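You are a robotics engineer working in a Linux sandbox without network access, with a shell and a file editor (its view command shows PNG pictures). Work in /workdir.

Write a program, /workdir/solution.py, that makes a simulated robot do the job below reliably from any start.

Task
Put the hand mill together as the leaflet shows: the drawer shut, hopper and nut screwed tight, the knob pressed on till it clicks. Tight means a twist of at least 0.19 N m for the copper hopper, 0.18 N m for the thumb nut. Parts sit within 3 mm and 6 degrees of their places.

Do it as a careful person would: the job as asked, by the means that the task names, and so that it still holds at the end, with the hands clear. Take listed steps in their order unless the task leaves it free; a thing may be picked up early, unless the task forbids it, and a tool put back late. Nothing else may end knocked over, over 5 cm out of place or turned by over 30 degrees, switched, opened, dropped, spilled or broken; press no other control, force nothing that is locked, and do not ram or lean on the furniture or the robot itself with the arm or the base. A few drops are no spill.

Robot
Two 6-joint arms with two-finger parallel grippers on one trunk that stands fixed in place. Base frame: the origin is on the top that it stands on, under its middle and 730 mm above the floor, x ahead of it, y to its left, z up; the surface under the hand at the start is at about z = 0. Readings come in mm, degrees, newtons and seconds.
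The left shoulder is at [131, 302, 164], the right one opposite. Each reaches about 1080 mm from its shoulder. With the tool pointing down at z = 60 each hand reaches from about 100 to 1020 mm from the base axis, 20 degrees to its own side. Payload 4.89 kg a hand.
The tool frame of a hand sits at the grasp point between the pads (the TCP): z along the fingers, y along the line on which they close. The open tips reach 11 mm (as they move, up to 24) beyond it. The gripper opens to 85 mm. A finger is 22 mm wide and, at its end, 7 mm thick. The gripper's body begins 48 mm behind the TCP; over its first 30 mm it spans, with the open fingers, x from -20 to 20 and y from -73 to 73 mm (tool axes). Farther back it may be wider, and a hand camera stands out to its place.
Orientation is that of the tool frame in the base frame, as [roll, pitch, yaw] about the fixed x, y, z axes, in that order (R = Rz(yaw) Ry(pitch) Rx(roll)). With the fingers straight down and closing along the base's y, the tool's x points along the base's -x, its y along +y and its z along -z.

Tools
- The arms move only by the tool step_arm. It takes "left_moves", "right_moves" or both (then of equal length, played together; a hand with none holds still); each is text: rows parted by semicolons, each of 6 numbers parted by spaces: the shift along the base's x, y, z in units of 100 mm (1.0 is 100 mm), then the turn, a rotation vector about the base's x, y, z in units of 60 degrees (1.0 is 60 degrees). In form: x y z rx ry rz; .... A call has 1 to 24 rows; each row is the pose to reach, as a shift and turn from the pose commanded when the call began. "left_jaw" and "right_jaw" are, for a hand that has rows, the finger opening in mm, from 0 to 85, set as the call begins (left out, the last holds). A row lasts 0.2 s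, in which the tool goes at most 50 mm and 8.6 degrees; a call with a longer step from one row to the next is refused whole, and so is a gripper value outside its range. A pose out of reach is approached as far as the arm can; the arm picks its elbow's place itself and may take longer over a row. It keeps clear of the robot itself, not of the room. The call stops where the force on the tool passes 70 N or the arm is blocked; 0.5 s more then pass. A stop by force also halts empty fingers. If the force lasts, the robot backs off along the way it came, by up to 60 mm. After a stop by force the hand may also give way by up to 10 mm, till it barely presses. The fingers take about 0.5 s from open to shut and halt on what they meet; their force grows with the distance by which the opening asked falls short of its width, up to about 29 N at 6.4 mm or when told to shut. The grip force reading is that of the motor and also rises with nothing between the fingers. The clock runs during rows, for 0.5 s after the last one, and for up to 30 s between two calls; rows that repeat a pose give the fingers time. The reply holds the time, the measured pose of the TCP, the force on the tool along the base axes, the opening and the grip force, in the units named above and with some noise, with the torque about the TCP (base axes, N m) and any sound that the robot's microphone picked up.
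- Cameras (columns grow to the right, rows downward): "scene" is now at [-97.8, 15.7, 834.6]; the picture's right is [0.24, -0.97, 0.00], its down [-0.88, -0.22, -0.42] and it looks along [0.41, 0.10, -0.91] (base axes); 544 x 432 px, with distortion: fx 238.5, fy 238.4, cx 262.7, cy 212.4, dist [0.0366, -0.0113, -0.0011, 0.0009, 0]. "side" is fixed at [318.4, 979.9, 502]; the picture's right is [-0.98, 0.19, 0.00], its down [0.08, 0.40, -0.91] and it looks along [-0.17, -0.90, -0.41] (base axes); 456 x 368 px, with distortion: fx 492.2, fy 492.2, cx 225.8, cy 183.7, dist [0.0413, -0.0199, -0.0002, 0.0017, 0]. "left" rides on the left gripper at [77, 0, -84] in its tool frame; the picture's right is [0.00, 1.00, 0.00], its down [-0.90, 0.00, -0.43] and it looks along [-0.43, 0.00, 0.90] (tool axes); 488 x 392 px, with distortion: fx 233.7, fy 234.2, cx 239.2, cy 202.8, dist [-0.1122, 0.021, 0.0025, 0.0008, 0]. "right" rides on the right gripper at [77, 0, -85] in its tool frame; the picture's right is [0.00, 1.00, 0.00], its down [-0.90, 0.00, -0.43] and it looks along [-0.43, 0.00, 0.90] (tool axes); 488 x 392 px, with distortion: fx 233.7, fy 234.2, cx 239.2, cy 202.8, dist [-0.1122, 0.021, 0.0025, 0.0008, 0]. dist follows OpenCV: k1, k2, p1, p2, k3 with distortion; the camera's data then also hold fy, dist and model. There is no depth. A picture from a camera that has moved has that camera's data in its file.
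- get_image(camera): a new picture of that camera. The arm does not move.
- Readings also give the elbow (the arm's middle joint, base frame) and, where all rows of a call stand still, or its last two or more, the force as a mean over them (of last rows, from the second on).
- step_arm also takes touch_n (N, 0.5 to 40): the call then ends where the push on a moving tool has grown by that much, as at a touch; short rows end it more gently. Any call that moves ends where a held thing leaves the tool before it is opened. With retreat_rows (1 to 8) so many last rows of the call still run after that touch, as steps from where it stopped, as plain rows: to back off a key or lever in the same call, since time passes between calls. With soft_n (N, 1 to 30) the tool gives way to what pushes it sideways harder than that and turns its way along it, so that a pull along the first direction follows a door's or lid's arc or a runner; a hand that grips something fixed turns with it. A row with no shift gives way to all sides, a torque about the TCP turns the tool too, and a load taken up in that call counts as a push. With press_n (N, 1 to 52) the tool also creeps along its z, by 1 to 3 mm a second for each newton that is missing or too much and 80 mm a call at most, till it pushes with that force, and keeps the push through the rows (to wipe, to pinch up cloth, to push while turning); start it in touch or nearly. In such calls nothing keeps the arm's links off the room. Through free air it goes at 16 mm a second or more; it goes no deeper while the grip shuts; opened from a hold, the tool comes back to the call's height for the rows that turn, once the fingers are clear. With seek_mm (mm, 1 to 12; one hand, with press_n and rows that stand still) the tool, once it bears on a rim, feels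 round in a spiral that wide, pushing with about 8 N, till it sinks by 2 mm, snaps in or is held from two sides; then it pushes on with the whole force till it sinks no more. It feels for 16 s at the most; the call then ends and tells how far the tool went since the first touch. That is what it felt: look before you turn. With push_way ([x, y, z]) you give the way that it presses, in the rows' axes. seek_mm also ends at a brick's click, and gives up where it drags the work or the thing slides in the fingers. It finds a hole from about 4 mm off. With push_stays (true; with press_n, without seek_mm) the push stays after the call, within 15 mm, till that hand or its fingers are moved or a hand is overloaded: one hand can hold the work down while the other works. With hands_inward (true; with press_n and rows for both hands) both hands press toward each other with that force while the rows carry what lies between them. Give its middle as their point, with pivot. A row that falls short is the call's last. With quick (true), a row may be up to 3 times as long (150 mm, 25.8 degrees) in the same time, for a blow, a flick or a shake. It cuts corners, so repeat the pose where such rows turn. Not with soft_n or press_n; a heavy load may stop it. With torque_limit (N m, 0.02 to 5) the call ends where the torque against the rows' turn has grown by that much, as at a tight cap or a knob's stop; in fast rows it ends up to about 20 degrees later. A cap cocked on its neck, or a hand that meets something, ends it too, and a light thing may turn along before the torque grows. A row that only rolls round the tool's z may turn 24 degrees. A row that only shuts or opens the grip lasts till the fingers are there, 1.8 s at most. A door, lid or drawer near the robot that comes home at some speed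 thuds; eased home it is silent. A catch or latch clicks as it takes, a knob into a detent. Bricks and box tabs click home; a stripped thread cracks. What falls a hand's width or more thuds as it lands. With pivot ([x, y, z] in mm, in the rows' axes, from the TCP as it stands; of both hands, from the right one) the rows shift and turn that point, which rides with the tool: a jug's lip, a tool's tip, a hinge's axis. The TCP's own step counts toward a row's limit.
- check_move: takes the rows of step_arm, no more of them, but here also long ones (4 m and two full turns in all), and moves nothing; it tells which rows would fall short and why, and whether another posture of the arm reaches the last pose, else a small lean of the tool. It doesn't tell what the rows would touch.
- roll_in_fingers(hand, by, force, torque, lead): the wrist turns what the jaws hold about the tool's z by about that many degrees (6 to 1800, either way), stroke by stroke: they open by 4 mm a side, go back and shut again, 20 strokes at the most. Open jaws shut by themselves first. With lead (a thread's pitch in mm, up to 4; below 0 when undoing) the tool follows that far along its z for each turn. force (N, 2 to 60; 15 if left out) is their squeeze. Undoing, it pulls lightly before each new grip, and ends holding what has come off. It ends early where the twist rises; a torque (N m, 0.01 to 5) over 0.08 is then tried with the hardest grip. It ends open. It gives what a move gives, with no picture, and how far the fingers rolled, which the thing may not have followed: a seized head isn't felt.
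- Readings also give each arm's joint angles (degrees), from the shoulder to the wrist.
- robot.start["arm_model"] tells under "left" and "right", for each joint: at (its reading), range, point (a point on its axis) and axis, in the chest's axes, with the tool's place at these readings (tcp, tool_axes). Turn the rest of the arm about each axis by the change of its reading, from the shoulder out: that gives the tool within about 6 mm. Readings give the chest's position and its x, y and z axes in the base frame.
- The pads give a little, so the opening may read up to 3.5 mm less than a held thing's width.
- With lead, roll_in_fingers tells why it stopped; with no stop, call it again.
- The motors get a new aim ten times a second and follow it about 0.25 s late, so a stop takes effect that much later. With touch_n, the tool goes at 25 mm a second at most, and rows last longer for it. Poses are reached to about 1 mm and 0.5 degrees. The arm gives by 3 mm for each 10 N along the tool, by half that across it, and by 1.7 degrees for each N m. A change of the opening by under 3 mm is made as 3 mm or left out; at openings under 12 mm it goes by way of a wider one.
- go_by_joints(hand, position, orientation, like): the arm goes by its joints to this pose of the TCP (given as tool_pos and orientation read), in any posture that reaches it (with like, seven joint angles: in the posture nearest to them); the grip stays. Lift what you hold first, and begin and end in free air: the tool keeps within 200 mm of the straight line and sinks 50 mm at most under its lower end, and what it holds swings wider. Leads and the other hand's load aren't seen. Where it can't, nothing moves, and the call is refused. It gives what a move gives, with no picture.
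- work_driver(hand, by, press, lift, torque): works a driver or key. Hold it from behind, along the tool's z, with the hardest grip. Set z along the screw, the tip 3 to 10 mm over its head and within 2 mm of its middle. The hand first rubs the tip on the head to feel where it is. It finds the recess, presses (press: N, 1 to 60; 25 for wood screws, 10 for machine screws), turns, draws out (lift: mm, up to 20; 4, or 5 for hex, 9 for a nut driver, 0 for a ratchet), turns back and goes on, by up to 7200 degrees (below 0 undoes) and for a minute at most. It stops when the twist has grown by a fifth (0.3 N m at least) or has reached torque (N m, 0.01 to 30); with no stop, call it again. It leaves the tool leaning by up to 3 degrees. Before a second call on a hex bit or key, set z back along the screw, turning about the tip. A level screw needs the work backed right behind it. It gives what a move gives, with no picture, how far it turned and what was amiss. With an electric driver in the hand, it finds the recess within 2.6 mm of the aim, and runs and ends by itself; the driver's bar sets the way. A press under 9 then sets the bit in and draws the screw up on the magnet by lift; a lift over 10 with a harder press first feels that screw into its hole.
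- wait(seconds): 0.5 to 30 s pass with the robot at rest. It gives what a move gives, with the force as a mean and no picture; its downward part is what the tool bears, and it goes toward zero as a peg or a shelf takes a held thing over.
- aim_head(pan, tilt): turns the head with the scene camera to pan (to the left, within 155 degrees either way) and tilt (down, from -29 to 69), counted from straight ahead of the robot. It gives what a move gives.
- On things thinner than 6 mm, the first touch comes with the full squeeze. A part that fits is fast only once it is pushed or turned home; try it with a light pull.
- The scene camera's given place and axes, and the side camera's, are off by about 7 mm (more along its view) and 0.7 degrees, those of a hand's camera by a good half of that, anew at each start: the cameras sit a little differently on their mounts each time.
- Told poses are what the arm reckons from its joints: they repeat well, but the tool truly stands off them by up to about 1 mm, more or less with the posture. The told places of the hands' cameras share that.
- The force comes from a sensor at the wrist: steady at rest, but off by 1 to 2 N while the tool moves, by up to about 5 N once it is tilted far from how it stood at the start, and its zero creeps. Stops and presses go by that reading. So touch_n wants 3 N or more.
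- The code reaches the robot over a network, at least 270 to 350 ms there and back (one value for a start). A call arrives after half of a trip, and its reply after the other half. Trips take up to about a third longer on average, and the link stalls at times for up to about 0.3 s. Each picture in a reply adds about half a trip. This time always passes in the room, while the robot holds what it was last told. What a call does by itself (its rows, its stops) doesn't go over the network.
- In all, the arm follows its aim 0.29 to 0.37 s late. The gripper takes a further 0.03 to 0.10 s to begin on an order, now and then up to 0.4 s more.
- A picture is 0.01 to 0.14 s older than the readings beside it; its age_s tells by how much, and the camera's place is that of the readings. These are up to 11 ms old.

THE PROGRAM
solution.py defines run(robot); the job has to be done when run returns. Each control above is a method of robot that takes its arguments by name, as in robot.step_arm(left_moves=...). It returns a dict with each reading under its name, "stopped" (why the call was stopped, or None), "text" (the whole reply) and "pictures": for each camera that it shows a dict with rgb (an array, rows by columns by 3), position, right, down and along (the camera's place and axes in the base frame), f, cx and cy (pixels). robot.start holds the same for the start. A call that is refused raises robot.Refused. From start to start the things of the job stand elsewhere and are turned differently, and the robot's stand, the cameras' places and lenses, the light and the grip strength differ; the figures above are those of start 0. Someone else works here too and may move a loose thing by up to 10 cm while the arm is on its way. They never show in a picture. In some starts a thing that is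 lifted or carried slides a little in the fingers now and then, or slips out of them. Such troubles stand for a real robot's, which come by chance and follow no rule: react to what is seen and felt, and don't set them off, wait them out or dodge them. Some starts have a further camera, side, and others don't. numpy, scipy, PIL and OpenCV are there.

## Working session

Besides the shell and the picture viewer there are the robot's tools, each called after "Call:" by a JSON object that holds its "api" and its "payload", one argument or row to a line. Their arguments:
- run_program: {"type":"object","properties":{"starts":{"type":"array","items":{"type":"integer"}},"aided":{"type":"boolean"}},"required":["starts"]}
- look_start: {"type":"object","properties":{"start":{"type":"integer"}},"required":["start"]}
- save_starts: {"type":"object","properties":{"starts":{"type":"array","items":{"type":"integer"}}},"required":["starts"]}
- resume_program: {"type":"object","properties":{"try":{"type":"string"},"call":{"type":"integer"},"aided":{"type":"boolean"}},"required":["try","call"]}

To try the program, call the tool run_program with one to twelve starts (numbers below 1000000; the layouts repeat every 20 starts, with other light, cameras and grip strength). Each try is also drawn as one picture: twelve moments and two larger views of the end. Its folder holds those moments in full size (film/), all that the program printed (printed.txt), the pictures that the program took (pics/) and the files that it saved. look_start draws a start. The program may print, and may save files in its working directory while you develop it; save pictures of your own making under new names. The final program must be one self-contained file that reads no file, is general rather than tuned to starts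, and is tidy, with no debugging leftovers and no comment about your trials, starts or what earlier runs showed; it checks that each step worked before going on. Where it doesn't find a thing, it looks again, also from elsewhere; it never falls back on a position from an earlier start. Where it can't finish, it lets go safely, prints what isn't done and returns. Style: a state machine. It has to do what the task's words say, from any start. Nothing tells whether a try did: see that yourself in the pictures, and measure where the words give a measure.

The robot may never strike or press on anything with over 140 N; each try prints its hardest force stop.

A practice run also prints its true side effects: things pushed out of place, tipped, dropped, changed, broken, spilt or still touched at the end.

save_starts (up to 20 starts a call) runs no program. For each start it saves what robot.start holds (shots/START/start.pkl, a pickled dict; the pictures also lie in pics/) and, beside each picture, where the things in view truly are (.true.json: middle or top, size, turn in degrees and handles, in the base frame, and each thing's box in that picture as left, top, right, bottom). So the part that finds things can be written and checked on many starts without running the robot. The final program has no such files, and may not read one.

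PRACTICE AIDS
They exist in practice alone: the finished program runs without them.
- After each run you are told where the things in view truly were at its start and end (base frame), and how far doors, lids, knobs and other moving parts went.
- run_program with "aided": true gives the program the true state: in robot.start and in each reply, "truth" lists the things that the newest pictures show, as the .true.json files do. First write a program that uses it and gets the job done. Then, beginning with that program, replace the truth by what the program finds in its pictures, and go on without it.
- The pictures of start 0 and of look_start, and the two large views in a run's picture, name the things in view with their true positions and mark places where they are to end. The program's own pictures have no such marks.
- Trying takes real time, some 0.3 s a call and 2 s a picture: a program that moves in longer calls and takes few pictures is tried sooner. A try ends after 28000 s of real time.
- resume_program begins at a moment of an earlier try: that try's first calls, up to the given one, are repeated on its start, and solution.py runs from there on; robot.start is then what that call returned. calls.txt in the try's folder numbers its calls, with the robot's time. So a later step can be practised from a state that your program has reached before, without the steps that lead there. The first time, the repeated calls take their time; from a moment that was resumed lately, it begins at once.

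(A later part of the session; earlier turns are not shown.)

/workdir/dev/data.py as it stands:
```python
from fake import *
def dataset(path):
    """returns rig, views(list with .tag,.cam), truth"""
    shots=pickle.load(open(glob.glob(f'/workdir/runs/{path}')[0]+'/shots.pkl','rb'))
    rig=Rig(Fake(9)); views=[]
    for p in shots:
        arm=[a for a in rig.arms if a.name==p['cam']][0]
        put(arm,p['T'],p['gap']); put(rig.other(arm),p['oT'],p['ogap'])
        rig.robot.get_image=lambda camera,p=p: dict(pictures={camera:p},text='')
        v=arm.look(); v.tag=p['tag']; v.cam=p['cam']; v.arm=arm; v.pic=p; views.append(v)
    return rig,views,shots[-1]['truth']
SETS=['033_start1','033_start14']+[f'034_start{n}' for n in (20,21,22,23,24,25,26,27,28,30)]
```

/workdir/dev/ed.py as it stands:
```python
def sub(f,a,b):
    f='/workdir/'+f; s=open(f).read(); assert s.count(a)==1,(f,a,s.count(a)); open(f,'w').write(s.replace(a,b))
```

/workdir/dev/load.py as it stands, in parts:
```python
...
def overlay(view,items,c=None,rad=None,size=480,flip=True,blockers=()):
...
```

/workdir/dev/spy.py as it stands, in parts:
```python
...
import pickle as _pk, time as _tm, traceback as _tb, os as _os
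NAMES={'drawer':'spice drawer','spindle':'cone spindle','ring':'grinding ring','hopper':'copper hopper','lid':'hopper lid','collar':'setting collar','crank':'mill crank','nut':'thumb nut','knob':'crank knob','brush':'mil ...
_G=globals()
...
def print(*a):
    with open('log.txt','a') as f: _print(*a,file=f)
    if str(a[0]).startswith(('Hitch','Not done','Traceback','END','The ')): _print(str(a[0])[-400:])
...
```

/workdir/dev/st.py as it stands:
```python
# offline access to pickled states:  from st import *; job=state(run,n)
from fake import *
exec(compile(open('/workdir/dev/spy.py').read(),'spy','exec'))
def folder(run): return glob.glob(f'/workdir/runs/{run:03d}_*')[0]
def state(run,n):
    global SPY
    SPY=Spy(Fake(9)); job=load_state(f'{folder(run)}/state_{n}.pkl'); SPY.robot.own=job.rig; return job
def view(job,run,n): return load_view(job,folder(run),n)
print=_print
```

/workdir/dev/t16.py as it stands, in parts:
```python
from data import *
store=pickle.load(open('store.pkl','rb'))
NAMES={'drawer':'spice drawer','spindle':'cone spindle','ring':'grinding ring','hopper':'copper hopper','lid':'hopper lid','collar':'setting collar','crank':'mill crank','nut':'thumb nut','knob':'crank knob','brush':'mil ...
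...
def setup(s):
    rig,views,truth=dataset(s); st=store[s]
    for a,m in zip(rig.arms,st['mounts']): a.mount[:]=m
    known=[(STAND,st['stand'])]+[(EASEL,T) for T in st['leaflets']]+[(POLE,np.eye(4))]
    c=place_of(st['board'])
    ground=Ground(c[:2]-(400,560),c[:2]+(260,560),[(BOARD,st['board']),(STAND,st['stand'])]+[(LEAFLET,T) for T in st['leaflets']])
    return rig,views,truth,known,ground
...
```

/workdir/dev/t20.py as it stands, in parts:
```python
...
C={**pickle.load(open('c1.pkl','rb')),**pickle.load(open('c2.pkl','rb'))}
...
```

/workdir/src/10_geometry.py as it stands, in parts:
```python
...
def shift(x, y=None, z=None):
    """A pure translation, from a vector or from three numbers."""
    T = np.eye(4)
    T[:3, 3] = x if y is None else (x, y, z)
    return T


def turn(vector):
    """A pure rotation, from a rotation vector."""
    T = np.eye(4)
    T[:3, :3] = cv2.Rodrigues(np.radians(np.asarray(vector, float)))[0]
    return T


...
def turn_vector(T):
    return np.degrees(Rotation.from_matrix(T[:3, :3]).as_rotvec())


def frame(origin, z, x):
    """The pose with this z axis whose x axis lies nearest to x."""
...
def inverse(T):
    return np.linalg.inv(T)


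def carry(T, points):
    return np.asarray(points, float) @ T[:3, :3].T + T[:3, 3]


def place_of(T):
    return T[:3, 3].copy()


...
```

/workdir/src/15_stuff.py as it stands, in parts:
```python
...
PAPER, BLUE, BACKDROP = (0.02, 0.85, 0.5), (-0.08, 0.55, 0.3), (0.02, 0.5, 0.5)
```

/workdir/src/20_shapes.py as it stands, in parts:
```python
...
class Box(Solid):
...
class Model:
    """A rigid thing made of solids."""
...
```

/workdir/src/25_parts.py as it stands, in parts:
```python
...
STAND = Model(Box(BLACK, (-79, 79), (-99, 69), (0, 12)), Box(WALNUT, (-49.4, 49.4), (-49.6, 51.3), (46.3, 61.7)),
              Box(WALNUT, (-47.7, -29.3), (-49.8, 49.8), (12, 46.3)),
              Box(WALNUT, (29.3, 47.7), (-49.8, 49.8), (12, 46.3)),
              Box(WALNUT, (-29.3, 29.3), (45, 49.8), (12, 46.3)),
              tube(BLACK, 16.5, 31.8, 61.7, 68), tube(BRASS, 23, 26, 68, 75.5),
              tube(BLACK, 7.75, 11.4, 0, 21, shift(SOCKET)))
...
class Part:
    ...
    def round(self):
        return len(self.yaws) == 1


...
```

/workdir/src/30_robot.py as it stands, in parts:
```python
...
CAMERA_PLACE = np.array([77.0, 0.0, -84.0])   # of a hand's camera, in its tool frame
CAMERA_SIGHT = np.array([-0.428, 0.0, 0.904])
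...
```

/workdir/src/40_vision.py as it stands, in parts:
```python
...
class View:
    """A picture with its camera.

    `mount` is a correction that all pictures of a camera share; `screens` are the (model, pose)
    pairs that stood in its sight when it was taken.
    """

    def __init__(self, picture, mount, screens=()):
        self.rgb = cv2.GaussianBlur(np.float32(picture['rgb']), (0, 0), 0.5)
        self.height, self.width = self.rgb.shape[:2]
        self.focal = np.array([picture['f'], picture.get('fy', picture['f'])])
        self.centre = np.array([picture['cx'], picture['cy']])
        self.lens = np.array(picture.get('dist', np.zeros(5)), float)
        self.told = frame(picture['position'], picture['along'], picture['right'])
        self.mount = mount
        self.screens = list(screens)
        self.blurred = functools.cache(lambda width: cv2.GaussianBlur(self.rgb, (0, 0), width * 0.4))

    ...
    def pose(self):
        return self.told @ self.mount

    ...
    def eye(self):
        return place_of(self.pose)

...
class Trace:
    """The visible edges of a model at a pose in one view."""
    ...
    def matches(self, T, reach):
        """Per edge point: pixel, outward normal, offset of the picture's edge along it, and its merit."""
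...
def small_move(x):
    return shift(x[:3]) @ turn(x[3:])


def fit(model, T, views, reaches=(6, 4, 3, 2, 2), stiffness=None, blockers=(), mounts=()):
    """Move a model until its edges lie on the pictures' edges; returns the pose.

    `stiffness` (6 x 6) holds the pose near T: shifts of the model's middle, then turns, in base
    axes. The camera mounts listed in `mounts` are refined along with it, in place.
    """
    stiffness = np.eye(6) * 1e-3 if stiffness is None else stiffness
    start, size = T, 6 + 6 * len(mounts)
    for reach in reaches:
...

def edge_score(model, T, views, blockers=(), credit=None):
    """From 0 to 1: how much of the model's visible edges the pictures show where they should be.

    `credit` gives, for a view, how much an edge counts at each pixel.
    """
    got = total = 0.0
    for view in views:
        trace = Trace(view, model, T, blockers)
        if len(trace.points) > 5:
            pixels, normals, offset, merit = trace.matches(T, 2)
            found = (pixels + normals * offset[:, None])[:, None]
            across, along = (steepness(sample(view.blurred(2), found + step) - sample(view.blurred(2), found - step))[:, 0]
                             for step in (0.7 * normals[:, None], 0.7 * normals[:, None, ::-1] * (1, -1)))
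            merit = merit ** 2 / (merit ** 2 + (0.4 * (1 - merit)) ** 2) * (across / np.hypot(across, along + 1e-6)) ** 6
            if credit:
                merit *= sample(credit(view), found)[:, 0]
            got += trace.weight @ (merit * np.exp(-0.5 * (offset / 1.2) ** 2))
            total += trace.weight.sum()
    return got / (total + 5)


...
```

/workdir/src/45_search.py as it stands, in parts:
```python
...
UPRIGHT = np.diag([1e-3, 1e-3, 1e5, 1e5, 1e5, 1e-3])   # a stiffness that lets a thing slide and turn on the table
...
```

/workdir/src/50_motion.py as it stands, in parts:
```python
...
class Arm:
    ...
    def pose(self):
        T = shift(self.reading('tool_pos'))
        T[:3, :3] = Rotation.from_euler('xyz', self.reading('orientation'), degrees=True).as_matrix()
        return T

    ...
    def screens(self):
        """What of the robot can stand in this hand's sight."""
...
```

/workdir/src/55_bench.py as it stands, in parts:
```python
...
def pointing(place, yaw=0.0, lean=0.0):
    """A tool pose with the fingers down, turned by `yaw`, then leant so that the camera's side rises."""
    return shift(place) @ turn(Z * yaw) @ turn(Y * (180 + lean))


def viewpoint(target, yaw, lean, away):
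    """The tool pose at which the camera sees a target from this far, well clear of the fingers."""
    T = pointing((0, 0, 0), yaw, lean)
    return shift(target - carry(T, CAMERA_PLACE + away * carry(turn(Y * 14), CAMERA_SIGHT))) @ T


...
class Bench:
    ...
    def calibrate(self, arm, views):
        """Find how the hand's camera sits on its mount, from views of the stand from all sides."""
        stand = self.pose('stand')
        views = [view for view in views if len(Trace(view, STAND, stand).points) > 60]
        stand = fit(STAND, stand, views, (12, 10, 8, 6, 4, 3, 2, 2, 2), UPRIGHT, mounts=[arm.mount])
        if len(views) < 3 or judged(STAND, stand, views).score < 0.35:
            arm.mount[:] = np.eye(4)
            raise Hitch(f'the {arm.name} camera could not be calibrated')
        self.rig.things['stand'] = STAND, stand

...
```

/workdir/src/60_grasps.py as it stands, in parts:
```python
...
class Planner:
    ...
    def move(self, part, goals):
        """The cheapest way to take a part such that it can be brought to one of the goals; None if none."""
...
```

View /tmp/a.png

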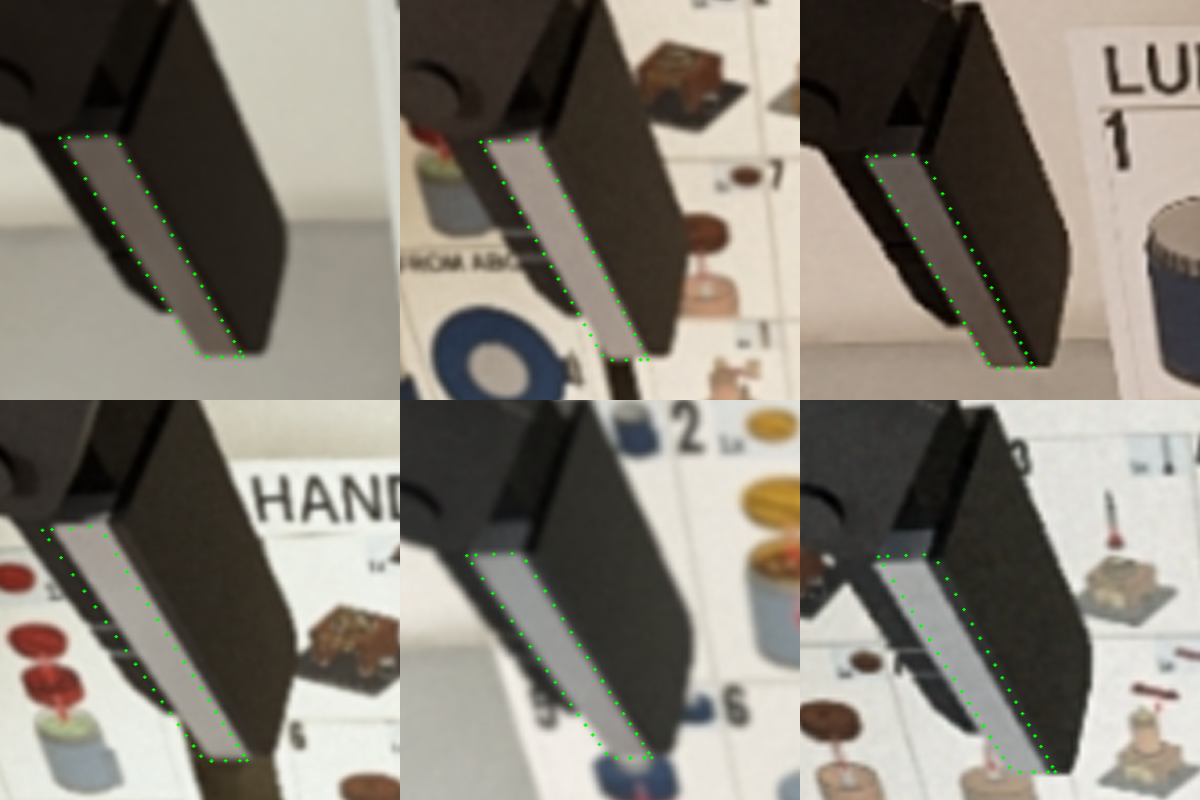

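```bash
cd /workdir/dev; cat > t24.py <<'EOF'
from t16 import *
def build(sides,y1=44,y2=49.34,z0=-26.5,z1=7.7):
    return Model(*[Box(PAPER,(10.95,11),sorted((s*y1,s*y2)),(z0,z1)) for s in sides])
m=build((-1,1)); ims=[]
for s in SETS[:3]:
    rig,views,truth,known,ground=setup(s)
    for k,arm in enumerate(rig.arms):
        vs=[v for v in views if v.mount is arm.mount][:5]
        for v in vs:
            H=v.screens[2*k][1]; v.told=inverse(H)@v.told; v.screens=[]
        print(s,arm.name,[round(v.pic['gap'],1) for v in vs],vs[0].lens,vs[0].focal,place_of(vs[0].told))
        for v in vs[:3]:
            T=fit(m,np.eye(4),[v],(5,3,2,2),np.diag([1e-3]*3+[1e4,1e4,1e4]))
            print('   ',place_of(T),'%.2f'%edge_score(m,T,[v]),[place_of(fit(build((sg,)),np.eye(4),[v],(5,3,2,2),np.diag([1e4,1e-3,1e-3]+[1e4,1e4,1e4]))) for sg in (-1,1)])
        if s==SETS[1] and k==1: ims=[overlay(v,[(m,T)],c=np.array([0,sg*46.,-8]),rad=25,size=400) for sg in (1,-1) for v in vs[:3]]
cv2.imwrite('/tmp/a.png',np.vstack([np.hstack(ims[:3]),np.hstack(ims[3:])]))
EOF
python3 t24.py
```

```text
033_start1 left [85.0, 85.0, 85.0, 85.0, 85.0] [-0.11  0.02  0.    0.    0.  ] [233.7 234.2] [ 76.1   -0.12 -84.8 ]
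    [-0.57  0.37 -0.02] 0.77 [array([-0.  ,  0.74, -0.53]), array([-0.  , -0.04, -0.92])]
    [-0.48  0.37 -0.11] 0.80 [array([-0.  ,  0.67, -0.49]), array([-0.  ,  0.03, -0.84])]
    [-0.78  0.13 -0.58] 0.76 [array([-0.  ,  0.62, -1.14]), array([-0.  , -0.43, -1.42])]
033_start1 right [85.0, 85.0, 85.0, 85.0, 85.0] [-0.11  0.02  0.    0.    0.  ] [233.7 234.2] [ 76.16  -1.68 -84.63]
    [-0.08 -0.82 -0.22] 0.78 [array([-0.  , -0.76, -0.24]), array([ 0.  , -0.86, -0.37])]
    [ 0.56 -0.5  -0.24] 0.76 [array([-0.  , -0.94,  0.29]), array([-0.  , -0.13,  0.19])]
    [ 0.13 -0.83 -0.67] 0.75 [array([-0.  , -0.94, -0.38]), array([-0.  , -0.74, -0.78])]
033_start14 left [85.0, 85.0, 85.0, 85.0, 85.0] [-0.11  0.02  0.    0.    0.  ] [233.7 234.2] [ 77.5    0.84 -84.7 ]
    [1.08 1.42 0.18] 0.74 [array([-0.  ,  0.64,  1.23]), array([-0.  ,  2.13,  1.17])]
    [0.93 1.07 0.41] 0.80 [array([0.  , 0.37, 1.32]), array([-0.  ,  1.69,  1.29])]
    [0.62 1.2  0.28] 0.73 [array([-0.  ,  0.74,  0.88]), array([-0.  ,  1.62,  0.83])]
033_start14 right [85.0, 85.0, 85.0, 85.0, 85.0] [-0.11  0.02  0.    0.    0.  ] [233.7 234.2] [ 75.3   -0.08 -84.96]
    [-1.2   0.06  0.2 ] 0.78 [array([-0.  ,  0.98, -0.64]), array([-0.  , -0.87, -1.19])]
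    [-0.69  0.72  0.5 ] 0.77 [array([-0.  ,  1.26,  0.06]), array([-0.  ,  0.19, -0.14])]
    [-0.43  0.31 -0.24] 0.76 [array([-0.  ,  0.64, -0.52]), array([-0.  , -0.02, -0.7 ])]
034_start20 left [85.0, 85.0, 85.0, 85.0, 85.0] [-0.11  0.02  0.    0.    0.  ] [233.7 234.2] [ 76.3   -0.31 -84.6 ]
    [-0.25 -0.32  0.14] 0.73 [array([-0.  , -0.16, -0.04]), array([-0.  , -0.52, -0.16])]
    [-0.19 -0.4  -0.32] 0.78 [array([ 0.  , -0.27, -0.43]), array([-0.  , -0.56, -0.72])]
    [ 0.59  0.01 -0.13] 0.71 [array([-0.  , -0.38,  0.69]), array([-0.  ,  0.48,  0.33])]
034_start20 right [85.0, 85.0, 85.0, 85.0, 85.0] [-0.11  0.02  0.    0.    0.  ] [233.7 234.2] [ 77.8   -0.35 -84.5 ]
    [ 1.52 -0.52 -2.74] 0.65 [array([-0.  , -1.54, -1.51]), array([-0.  ,  0.6 , -1.35])]
    [ 1.12 -1.18  0.2 ] 0.81 [array([-0.  , -1.95,  1.43]), array([ 0.  , -0.35,  1.26])]
    [ 0.04 -0.52  0.47] 0.81 [array([-0.  , -0.58,  0.37]), array([-0.  , -0.48,  0.7 ])]
```

View /tmp/a.png

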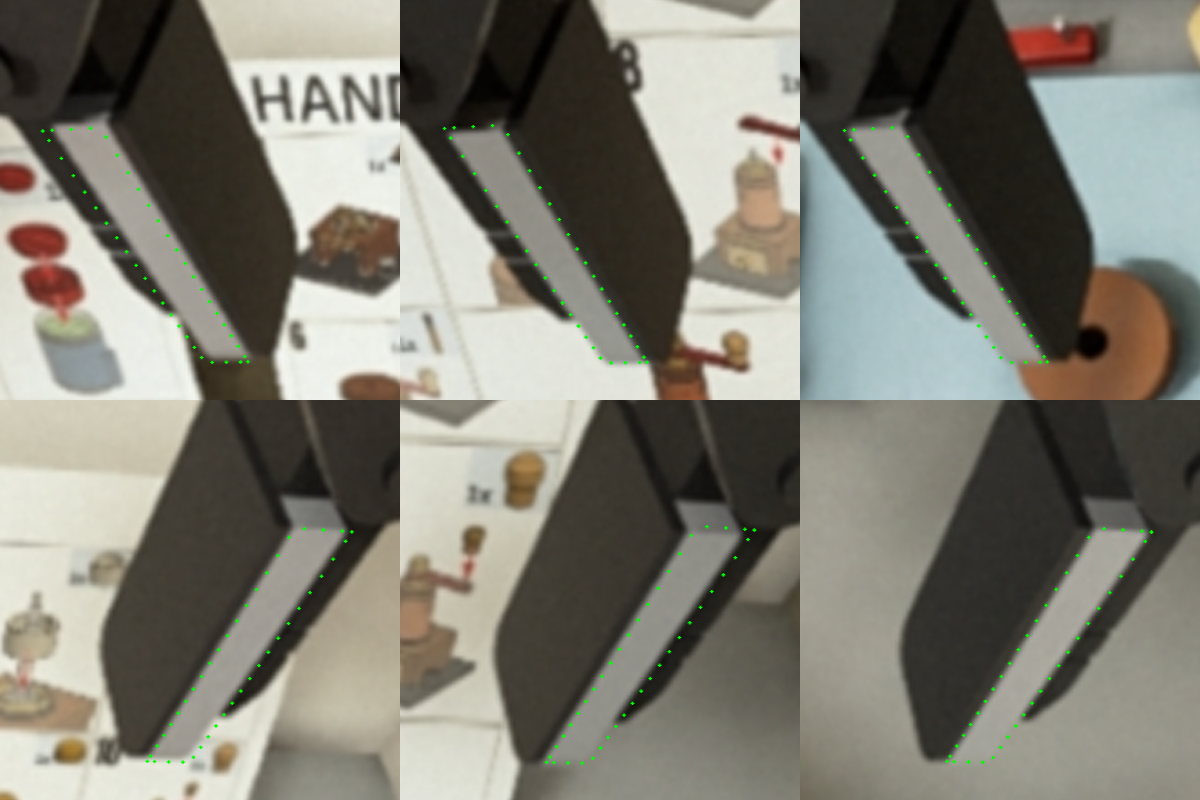

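```bash
cd /workdir/dev; python3 - <<'EOF'
from st import *
job=state(39,319)
for run,ns in ((37,sorted(int(f.split('_')[-1][:-4]) for f in glob.glob(folder(37)+'/view_*'))[:24]),(39,(60,73,75,97,124,191,254,285,340))):
  for n in ns:
    v=view(job,run,n); H=v.screens[0 if v.arm=='left' else 2][1]; L=inverse(H)@v.told
    print(n,v.arm,place_of(L),turn_vector(L),v.picture.get('age_s'),v.picture['position'],v.picture['along'] if n<8 else '')
print(v.picture.keys())
EOF
cat ../runs/039_start9/pics/$(ls ../runs/039_start9/pics | grep json | head -1)
```

```text
3 left [ 77.5  -0.4 -84.9] [-20.04 -19.86  88.42] 0.033 [252.5 259.6 504.8] [ 0.43  0.   -0.9 ]
4 right [ 76.7    1.45 -84.97] [-19.81 -19.78  88.41] 0.048 [ 252.6 -258.3  504. ] [ 0.43  0.   -0.9 ]
7 left [ 77.4   -0.95 -84.9 ] [-20.12 -19.79  88.45] 0.028 [279.2 388.9 312.6] [ 0.43  0.   -0.9 ]
9 left [ 76.95   0.01 -84.75] [-20.14 -19.99  88.41] 0.034 [235.1 268.6 296.6] 
11 left [ 76.75  -0.35 -85.17] [-19.76 -19.77  88.36] 0.036 [ 98.7 161.8 319. ] 
14 left [ 76.7    0.8  -84.21] [-19.95 -20.2   88.41] 0.038 [285.8 364.9 305.8] 
18 left [ 76.02  -0.19 -84.37] [-19.93 -20.04  88.33] 0.022 [340.1  78.7 290.7] 
20 left [ 76.49  -0.56 -84.66] [-19.78 -19.83  88.46] 0.025 [269.9 214.3 234.2] 
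22 left [ 76.97  -0.25 -84.84] [-19.95 -19.97  88.52] 0.044 [154.7  56.2 248.7] 
24 left [ 77.35   0.38 -84.34] [-20.11 -20.01  88.28] 0.05 [289.5   7.3 289.9] 
27 left [ 76.85  -0.99 -84.68] [-19.85 -19.84  88.33] 0.039 [338.8 -13.4 282.1] 
30 right [ 77.25   1.3  -84.87] [-20.07 -19.8   88.45] 0.022 [ 281.7 -269.3  312.7] 
32 right [ 78.01  -0.76 -84.77] [-19.88 -19.84  88.41] 0.025 [ 235.7 -204.   311.8] 
34 right [ 77.     1.86 -84.81] [-20.19 -19.87  88.52] 0.027 [ 98.7 -43.8 318.9] 
36 right [ 75.73  -0.84 -84.47] [-20.14 -20.07  88.35] 0.03 [ 276.3 -276.1  305.3] 
38 right [ 75.94  -0.58 -84.78] [-19.98 -20.33  88.23] 0.046 [339.8  27.7 290.6] 
40 right [ 75.74   0.97 -84.03] [-20.17 -19.96  88.31] 0.018 [ 270.8 -108.5  235.1] 
42 right [ 77.56   0.9  -84.72] [-20.07 -19.74  88.3 ] 0.038 [153.   51.3 247.6] 
44 right [ 78.27  -0.42 -84.29] [-19.89 -19.94  88.29] 0.034 [290.3  98.1 290.8] 
47 right [ 76.22   1.41 -84.9 ] [-20.18 -20.01  88.4 ] 0.046 [317.8  83.  292.1] 
50 left [ 77.3   -0.34 -85.17] [-19.92 -19.75  88.36] 0.023 [157.6 199.1 192.8] 
59 left [ 76.25  -0.33 -84.62] [-19.88 -19.96  88.22] 0.039 [329.7 310.2 299. ] 
61 left [ 77.26  -0.24 -84.93] [-19.97 -19.91  88.56] 0.032 [ 94.8 239.3 285.5] 
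63 left [ 77.24   0.81 -84.78] [-20.03 -20.05  88.4 ] 0.044 [264.2  61.4 298.9] 
60 left [ 77.3   -0.44 -84.67] [-20.01 -19.78  88.36] 0.029 [104.5  51.6 154.6] 
73 left [ 77.34  -0.23 -84.7 ] [-20.05 -19.84  88.43] 0.038 [166.2  50.2 193.7] 
75 left [ 77.45  -0.41 -84.64] [-20.   -19.88  88.41] 0.018 [104.1  50.7 217.1] 
97 left [ 76.95  -0.74 -84.51] [-20.04 -19.84  88.4 ] 0.024 [263.6  78.8 270.5] 
124 left [ 77.24  -0.62 -84.59] [-19.96 -19.9   88.36] 0.035 [300.4  57.9 339.6] 
191 right [ 76.43   1.35 -84.73] [-20.09 -19.93  88.38] 0.039 [258.9  -1.7 308.2] 
254 right [ 76.36   1.36 -85.03] [-20.12 -19.88  88.38] 0.031 [272.2  12.2 320.2] 
285 right [ 77.55  -1.23 -84.55] [-19.76 -19.99  88.3 ] 0.038 [341.2 103.6 321. ] 
340 right [ 76.59   1.33 -84.44] [-20.14 -19.93  88.34] 0.029 [258.9  -1.7 313.7] 
dict_keys(['position', 'right', 'down', 'along', 'f', 'cx', 'cy', 'fy', 'dist', 'model', 'age_s', 'rgb'])
{"position": [317.8, 82.8, 292.2], "right": [-0.8659, 0.5003, 0.0019], "down": [0.4979, 0.8612, 0.1015], "along": [0.0492, 0.0889, -0.9949], "f": 233.7, "cx": 239.2, "cy": 202.8, "fy": 234.2, "dist": [-0.1122, 0.021, 0.0025, 0.0008, 0], "model": "radial", "age_s": 0.046}
```

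```bash
cd /workdir/dev; cat > t25.py <<'EOF'
from t16 import *
for s in SETS[:6]:
    rig,views,truth,known,ground=setup(s)
    for k,arm in enumerate(rig.arms):
        vs=[v for v in views if v.mount is arm.mount]
        H=np.array([v.screens[2*k][1] for v in vs]); C=np.array([v.told for v in vs])
        A=np.vstack([np.hstack([h[:3,:3],np.eye(3)]) for h in H]); b=np.concatenate([c[:3,3]-h[:3,3] for h,c in zip(H,C)])
        x=np.linalg.lstsq(A,b,rcond=None)[0]; r=(A@x-b).reshape(-1,3)
        N=inverse(H[0])@C[0]
        b2=np.concatenate([turn_vector(c@inverse(h@N)) for h,c in zip(H,C)]); x2=np.linalg.lstsq(A,b2,rcond=None)[0]
        out=[]
        for mode in (0,1):
            if mode:
                N=frame((77,0,-84.7),CAMERA_SIGHT,Y)
                for v,h in zip(vs,H): v.told=h@N
            st=store[s]['stand']; ws=[v for v in vs if len(Trace(v,STAND,st).points)>60]
            st=fit(STAND,st,ws,(6,4,3,2,2,2),UPRIGHT,mounts=[arm.mount])
            each=np.array([place_of(fit(STAND,st,[v],(2,2),UPRIGHT))[:2]-place_of(st)[:2] for v in ws])
            out.append('sc %.3f rms %.2f err %s'%(edge_score(STAND,st,ws),np.sqrt((each**2).sum(1).mean()),(carry(st,STAND.middle)-truth['hand mill stand']['centre'])[:2]))
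        print(s,arm.name,'tool',x[:3],'base',x[3:],'res',r.std(0),'rot',x2[3:],(A@x2-b2).std().round(2)); print('      ',out)
EOF
python3 t25.py
```

```text
033_start1 left tool [ 76.71  -0.04 -84.6 ] base [0.54 0.18 0.22] res [0.29 0.33 0.27] rot [ 0.12  0.03 -0.  ] 0.09
       ['sc 0.758 rms 0.66 err [1.01 0.6 ]', 'sc 0.754 rms 0.75 err [ 0.63 -0.1 ]']
033_start1 right tool [ 76.78  -0.09 -83.99] base [ 0.05 -1.5   0.68] res [0.38 0.24 0.25] rot [ 0.15  0.03 -0.06] 0.09
       ['sc 0.709 rms 1.02 err [-0.92 -1.23]', 'sc 0.692 rms 1.24 err [-0.82 -0.44]']
033_start14 left tool [ 76.87   0.02 -84.8 ] base [-0.26  0.46  0.03] res [0.29 0.2  0.23] rot [ 0.03  0.04 -0.08] 0.06
       ['sc 0.780 rms 0.61 err [-0.35  1.2 ]', 'sc 0.771 rms 0.80 err [-0.02  0.57]']
033_start14 right tool [ 76.74   0.07 -84.74] base [ 1.11  0.32 -0.07] res [0.2  0.25 0.26] rot [ 0.06  0.08 -0.06] 0.06
       ['sc 0.759 rms 0.75 err [1.66 0.98]', 'sc 0.739 rms 1.03 err [0.68 0.41]']
034_start20 left tool [ 76.8   -0.02 -85.03] base [ 0.35 -0.17 -0.24] res [0.21 0.23 0.15] rot [-0.08 -0.    0.02] 0.07
       ['sc 0.753 rms 1.03 err [ 1.24 -0.52]', 'sc 0.737 rms 1.20 err [0.67 0.23]']
034_start20 right tool [ 76.73  -0.01 -84.38] base [-1.02 -0.59  0.16] res [0.24 0.29 0.28] rot [-0.1  -0.02  0.07] 0.06
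       ['sc 0.775 rms 0.59 err [-0.46 -0.75]', 'sc 0.771 rms 0.48 err [0.71 0.08]']
034_start21 left tool [ 76.85   0.05 -84.45] base [ 0.18 -0.67  0.38] res [0.19 0.21 0.17] rot [-0.03  0.    0.05] 0.04
       ['sc 0.782 rms 0.67 err [ 0.19 -0.34]', 'sc 0.776 rms 0.69 err [0.04 0.47]']
034_start21 right tool [ 76.82   0.11 -84.43] base [-1.43 -0.44  0.27] res [0.23 0.15 0.21] rot [-0.01  0.02 -0.09] 0.06
       ['sc 0.751 rms 0.53 err [-1.41 -0.25]', 'sc 0.738 rms 0.78 err [0.1  0.08]']
034_start22 left tool [ 76.92  -0.   -84.45] base [-0.58 -0.29  0.3 ] res [0.22 0.2  0.22] rot [-0.01  0.   -0.06] 0.06
       ['sc 0.718 rms 0.81 err [-0.66 -0.14]', 'sc 0.706 rms 0.98 err [-0.1   0.33]']
034_start22 right tool [ 76.74   0.04 -84.3 ] base [-0.45  1.02  0.35] res [0.23 0.12 0.2 ] rot [ 0.    0.02 -0.12] 0.06
       ['sc 0.743 rms 0.67 err [-1.67  1.25]', 'sc 0.719 rms 1.06 err [-1.09  0.14]']
034_start23 left tool [ 76.79  -0.12 -84.52] base [0.17 0.6  0.37] res [0.22 0.16 0.22] rot [0.01 0.09 0.05] 0.06
       ['sc 0.754 rms 0.66 err [-0.11  0.32]', 'sc 0.735 rms 1.19 err [-0.04 -0.29]']
034_start23 right tool [ 76.78   0.13 -84.19] base [ 1.18 -0.64  0.61] res [0.23 0.24 0.18] rot [0.01 0.09 0.09] 0.06
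       ['sc 0.726 rms 0.39 err [ 0.88 -0.54]', 'sc 0.726 rms 0.60 err [0.09 0.17]']
```

```bash
cd /workdir/dev; cat > t26.py <<'EOF'
from t16 import *
Ls=[]
for s in SETS:
    rig,views,truth,known,ground=setup(s)
    for v in views: Ls.append(inverse(v.screens[0 if v.cam=='left' else 2][1])@v.told)
Ls=np.array(Ls); print(np.array2string(Ls.mean(0),precision=4),len(Ls))
EOF
python3 t26.py; cd ..; grep -n "CAMERA_PLACE\|CAMERA_SIGHT\|View(" src/* dev/*.py | cut -c1-150
```

```text
[[  0.      -0.9027  -0.4302  76.7865]
 [  1.      -0.0001   0.0002  -0.0499]
 [ -0.0002  -0.4302   0.9027 -84.7284]
 [  0.       0.       0.       1.    ]] 238
src/30_robot.py:5:CAMERA_PLACE = np.array([77.0, 0.0, -84.0])   # of a hand's camera, in its tool frame
src/30_robot.py:6:CAMERA_SIGHT = np.array([-0.428, 0.0, 0.904])
src/50_motion.py:106:        return View(picture, self.mount, self.screens())
src/55_bench.py:13:    return shift(target - carry(T, CAMERA_PLACE + away * carry(turn(Y * 14), CAMERA_SIGHT))) @ T
dev/aid.py:38:    return shift(np.array(target,float)-carry(T,CAMERA_PLACE+dist*np.array([-np.sin(a),0,np.cos(a)])))@T
dev/exp.py:3:    sight = carry(turn(Y * clear), CAMERA_SIGHT)
dev/exp.py:4:    return shift(target - carry(T, CAMERA_PLACE + distance * sight)) @ T
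dev/spy.py:59:            v=_VIEWS[p[1]]=View(picture,None,screens); v.key,v.arm,v.picture=p[1],arm,picture
dev/t1.py:10:V=[View(s,mounts[s['cam']],H) for s in S if s['tag']=='stand']
dev/t1b.py:6:V3=[View(s,mounts[s['cam']],H) for s in S3 if s['tag']=='hand mill stand']
dev/t25.py:14:                N=frame((77,0,-84.7),CAMERA_SIGHT,Y)
dev/t3.py:24:    V=[View(s,mounts[s['cam']],H) for s in S3 if s['tag']==n]
dev/t4.py:20:        ims.append(overlay(View(sh,mounts[sh['cam']]),[(gripper(round(sh['ogap'])),T)],size=500,rad=130))
dev/t4.py:26:        T=shift(sh['p']); T[:3,:3]=sh['R']; v=View(sh,mounts[sh['cam']]); img=np.uint8(255*(v.rgb[...,::-1]/255)**0.6).copy()
dev/t5.py:5:    v=View(s['pictures']['scene'],np.eye(4))
dev/t6.py:7:V=[View(s,mounts[s['cam']],[(gripper(round(s['gap'])),TT(s))]) for s in S3+S4 if s['cam'] in mounts]
dev/t7.py:9:    M=frame([77,0,-85],CAMERA_SIGHT,Y); T=C@inverse(M); q=l.posture(T)
dev/t7.py:13:cv2.imwrite('/workdir/pics/a.png',mont([overlay(View(s,np.eye(4)),[(POLE,np.eye(4))],c=(10,0,70),rad=140,size=600) for s in S],2))
```

```bash
cd /workdir; python3 - <<'EOF'
import sys; sys.path.insert(0,'dev')
from ed import sub
sub('src/30_robot.py','''CAMERA_PLACE = np.array([77.0, 0.0, -84.0])   # of a hand's camera, in its tool frame
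CAMERA_SIGHT = np.array([-0.428, 0.0, 0.904])
PAD_LENGTH = 37.5
''','''CAMERA = frame((76.8, 0, -84.7), (-0.4302, 0, 0.9027), Y)   # a hand's camera in its tool frame, as designed
PAD_LENGTH = 37.5
PAD_SIDES = Model(*(Box(PAPER, (10.95, 11), ys, (-26.5, 7.7)) for ys in ((-49.3, -44), (44, 49.3))))   # when open
''')
sub('src/55_bench.py',"shift(target - carry(T, CAMERA_PLACE + away * carry(turn(Y * 14), CAMERA_SIGHT))) @ T","shift(target - carry(T @ CAMERA @ turn(X * 14), Z * away)) @ T")
sub('src/50_motion.py',"View(picture, self.mount, self.screens())","View(picture, self.pose, self.mount, self.screens())")
sub('src/40_vision.py','''    """A picture with its camera.

    `mount` is a correction that all pictures of a camera share; `screens` are the (model, pose)
    pairs that stood in its sight when it was taken.
    """

    def __init__(self, picture, mount, screens=()):''','''    """A picture from a hand's camera.

    `mount` is a correction of the camera's place on the hand that all its pictures share; `screens`
    are the (model, pose) pairs that stood in its sight when it was taken.
    """

    def __init__(self, picture, hand, mount, screens):''')
sub('src/40_vision.py','''        self.told = frame(picture['position'], picture['along'], picture['right'])
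        self.mount = mount
        self.screens = list(screens)
''','''        self.hand, self.mount, self.screens = hand, mount, screens
''')
sub('src/40_vision.py',"return self.told @ self.mount","return self.hand @ CAMERA @ self.mount")
s=open('src/40_vision.py').read()
a=s.index('def fit('); b=s.index('def edge_score')
s=s[:a]+'''def fit(model, T, views, reaches=(6, 4, 3, 2, 2), stiffness=None, blockers=(), mount=None, marks=None):
    """Move a model until its edges lie on the pictures' edges; returns the pose.

    `stiffness` (6 x 6) holds the pose near T: shifts of the model's middle, then turns, in base
    axes. If the views' `mount` is given, it is refined too, in place; `marks` is then a model of
    something on the hand that shows in all of them.
    """
    start, size = T, 6 if mount is None else 12
    prior = np.eye(size) * 0.02
    prior[:6, :6] = np.eye(6) * 1e-3 if stiffness is None else stiffness
    for reach in reaches:
        traces = [t for t in (Trace(v, model, T, blockers) for v in views) if len(t.points) > 5]
        fixed = [Trace(v, marks, v.hand) for v in views] if marks else []
        for _ in range(2 if traces else 0):
            middle = carry(T, model.middle)
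            rows = [edge_rows(t, T, reach, middle) for t in traces] + [edge_rows(t, t.view.hand, reach) for t in fixed]
            J, wanted, trust = map(np.concatenate, zip(*rows))
            J, x = J[:, :size], np.zeros(size)
            off = np.r_[middle - carry(start, model.middle), turn_vector(T @ inverse(start)), x[6:]]
            for scale in (reach, reach / 2, reach / 4):
                w = trust / (1 + ((wanted - J @ x) / scale) ** 2) ** 2
                x = np.linalg.solve(J.T @ (J * w[:, None]) + prior, J.T @ (w * wanted) - prior @ off)
            T = shift(middle) @ small_move(x[:6]) @ shift(-middle) @ T
            if mount is not None:
                mount[:] = mount @ small_move(x[6:])
    return T


def edge_rows(trace, T, reach, middle=None):
    """Per edge point: how it moves along its normal with each unknown, how far it should, and the trust in that.

    The unknowns are the model's move about its middle, if it has one, and the camera's move.
    """
    view, camera = trace.view, trace.view.pose
    pixels, normals, offset, merit = trace.matches(T, reach)
    points = carry(T, trace.points)
    local = carry(inverse(camera), points)
    slope = np.column_stack([((view.pixels(local + 0.01 * e) - pixels) * normals).sum(1) * 100 for e in (X, Y, Z)])
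    pull = slope @ camera[:3, :3].T
    own = np.zeros((len(points), 6)) if middle is None else np.hstack([pull, np.radians(np.cross(points - middle, pull))])
    return np.hstack([own, -slope, -np.radians(np.cross(local, slope))]), offset, merit ** 2 * trace.weight


'''+s[b:]
open('src/40_vision.py','w').write(s)
sub('src/55_bench.py','''        """Find how the hand's camera sits on its mount, from views of the stand from all sides."""''','''        """Find how the hand's camera sits on its mount, from views of the stand from all sides and of the fingers."""''')
sub('src/55_bench.py','''        stand = fit(STAND, stand, views, (12, 10, 8, 6, 4, 3, 2, 2, 2), UPRIGHT, mounts=[arm.mount])
''','''        stand = fit(STAND, stand, views, (12, 10, 8, 6, 4, 3), UPRIGHT, mount=arm.mount)
        stand = fit(STAND, stand, views, (6, 4, 3, 2, 2), UPRIGHT, mount=arm.mount, marks=PAD_SIDES)
''')
sub('dev/spy.py',"View(picture,None,screens)","View(picture,screens[0 if arm=='left' else 2][1],None,screens)")
EOF
cd dev; cat > t27.py <<'EOF'
from t16 import *
T=pointing((0,0,0)); print(place_of(viewpoint(np.zeros(3),0,0,200)), -carry(T,np.array([77,0,-84.])+200*carry(turn(Y*14),[-.428,0,.904])))
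for s in SETS:
    rig,views,truth,known,ground=setup(s); row=[]
    for k,arm in enumerate(rig.arms):
        vs=[v for v in views if v.mount is arm.mount]; arm.mount[:]=np.eye(4)
        st=shift(3,-3,0)@store[s]['stand']; vs=[v for v in vs if len(Trace(v,STAND,st).points)>60]
        st=fit(STAND,st,vs,(12,10,8,6,4,3),UPRIGHT,mount=arm.mount)
        def rep():
            F=[place_of(inverse(v.hand)@fit(PAD_SIDES,v.hand,[v],(4,3,2),np.diag([1e-3]*3+[1e4]*3))) for v in vs]
            return 'pads %s sc %.2f stand %.3f err %s'%(np.median(F,0),np.mean([edge_score(PAD_SIDES,v.hand,[v]) for v in vs]),edge_score(STAND,st,vs),(carry(st,STAND.middle)-truth['hand mill stand']['centre'])[:2])
        a=rep(); st=fit(STAND,st,vs,(6,4,3,2,2),UPRIGHT,mount=arm.mount,marks=PAD_SIDES)
        print(s[-7:],arm.name[0],len(vs),a,'|',rep())
        store[s]['mounts'][k]=arm.mount.copy()
pickle.dump(store,open('store.pkl','wb'))
EOF
cp store.pkl store_old.pkl; python3 t27.py
```

```text
[ 36.99   0.   111.3 ] [ 37.68  -0.   112.14]
_start1 l 10 pads [ 0.47 -0.13  0.28] sc 0.66 stand 0.756 err [ 0.62 -0.11] | pads [-0.01  0.01  0.13] sc 0.79 stand 0.753 err [ 0.61 -0.11]
_start1 r 10 pads [ 0.09  0.17 -0.3 ] sc 0.75 stand 0.690 err [-0.83 -0.42] | pads [ 0.    0.01 -0.1 ] sc 0.78 stand 0.692 err [-0.81 -0.44]
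start14 l 10 pads [0.37 0.01 0.35] sc 0.72 stand 0.772 err [-0.01  0.56] | pads [ 0.   -0.    0.21] sc 0.79 stand 0.770 err [-0.03  0.56]
start14 r 10 pads [0.02 0.03 0.58] sc 0.78 stand 0.739 err [0.7  0.41] | pads [-0.01  0.    0.27] sc 0.80 stand 0.738 err [0.7  0.44]
start20 l 9 pads [ 0.54 -0.08  0.49] sc 0.62 stand 0.737 err [0.68 0.2 ] | pads [ 0.   -0.    0.17] sc 0.77 stand 0.734 err [0.67 0.22]
start20 r 8 pads [0.6  0.15 0.62] sc 0.60 stand 0.772 err [0.71 0.09] | pads [0.01 0.02 0.38] sc 0.79 stand 0.768 err [0.68 0.08]
start21 l 9 pads [ 0.46  0.4  -0.4 ] sc 0.61 stand 0.775 err [0.05 0.45] | pads [ 0.06  0.03 -0.17] sc 0.77 stand 0.771 err [-0.01  0.48]
start21 r 9 pads [-0.04  0.19 -0.05] sc 0.77 stand 0.739 err [0.1 0.1] | pads [-0.    0.01 -0.04] sc 0.80 stand 0.737 err [0.11 0.06]
start22 l 9 pads [ 0.6   0.21 -0.49] sc 0.60 stand 0.706 err [-0.09  0.32] | pads [ 0.02 -0.   -0.11] sc 0.77 stand 0.702 err [-0.15  0.32]
start22 r 9 pads [0.32 0.51 0.13] sc 0.56 stand 0.721 err [-1.07  0.1 ] | pads [ 0.02  0.02 -0.04] sc 0.78 stand 0.721 err [-1.09  0.11]
start23 l 9 pads [ 0.17  0.11 -0.41] sc 0.75 stand 0.733 err [-0.04 -0.26] | pads [ 0.01  0.   -0.19] sc 0.77 stand 0.733 err [-0.08 -0.25]
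start23 r 8 pads [0.24 0.45 0.17] sc 0.58 stand 0.725 err [0.08 0.16] | pads [0.   0.01 0.02] sc 0.77 stand 0.720 err [0.08 0.17]
start24 l 9 pads [ 0.35  0.02 -0.14] sc 0.71 stand 0.727 err [-0.31 -0.46] | pads [ 0.01  0.   -0.03] sc 0.78 stand 0.724 err [-0.34 -0.44]
start24 r 9 pads [-0.08 -0.    0.25] sc 0.78 stand 0.740 err [-0.15 -0.29] | pads [-0.02  0.    0.06] sc 0.78 stand 0.738 err [-0.16 -0.26]
start25 l 9 pads [0.62 0.19 0.22] sc 0.59 stand 0.766 err [0.34 0.19] | pads [0.01 0.   0.08] sc 0.80 stand 0.761 err [0.3  0.16]
start25 r 9 pads [ 0.03 -0.17  0.23] sc 0.76 stand 0.757 err [0.17 0.1 ] | pads [-0.   -0.    0.06] sc 0.79 stand 0.757 err [0.18 0.08]
start26 l 9 pads [ 0.24  0.04 -0.04] sc 0.74 stand 0.746 err [-0.26  0.2 ] | pads [ 0.02  0.   -0.06] sc 0.77 stand 0.744 err [-0.26  0.23]
start26 r 9 pads [ 0.31  0.34 -0.2 ] sc 0.63 stand 0.682 err [0.11 0.33] | pads [ 0.02  0.01 -0.08] sc 0.77 stand 0.681 err [0.09 0.3 ]
start27 l 9 pads [0.39 0.37 0.59] sc 0.61 stand 0.766 err [0.62 0.3 ] | pads [-0.01  0.02  0.31] sc 0.78 stand 0.761 err [0.55 0.28]
start27 r 9 pads [ 0.24  0.2  -0.12] sc 0.74 stand 0.676 err [-0.35  0.43] | pads [-0.    0.   -0.03] sc 0.79 stand 0.673 err [-0.37  0.41]
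start28 l 9 pads [-0.02  0.36  0.13] sc 0.67 stand 0.738 err [-0.39  0.14] | pads [-0.    0.01  0.03] sc 0.78 stand 0.738 err [-0.4   0.13]
start28 r 9 pads [0.03 0.31 0.52] sc 0.69 stand 0.754 err [-0.08  0.46] | pads [-0.01  0.01  0.15] sc 0.80 stand 0.751 err [-0.05  0.5 ]
start30 l 9 pads [-0.3   0.16 -0.15] sc 0.70 stand 0.715 err [ 0.02 -0.2 ] | pads [-0.01 -0.01 -0.05] sc 0.79 stand 0.714 err [ 0.02 -0.22]
start30 r 9 pads [-0.31  0.21  0.23] sc 0.68 stand 0.749 err [-0.05 -0.03] | pads [-0.04  0.01  0.09] sc 0.77 stand 0.747 err [-0.03 -0.07]
```

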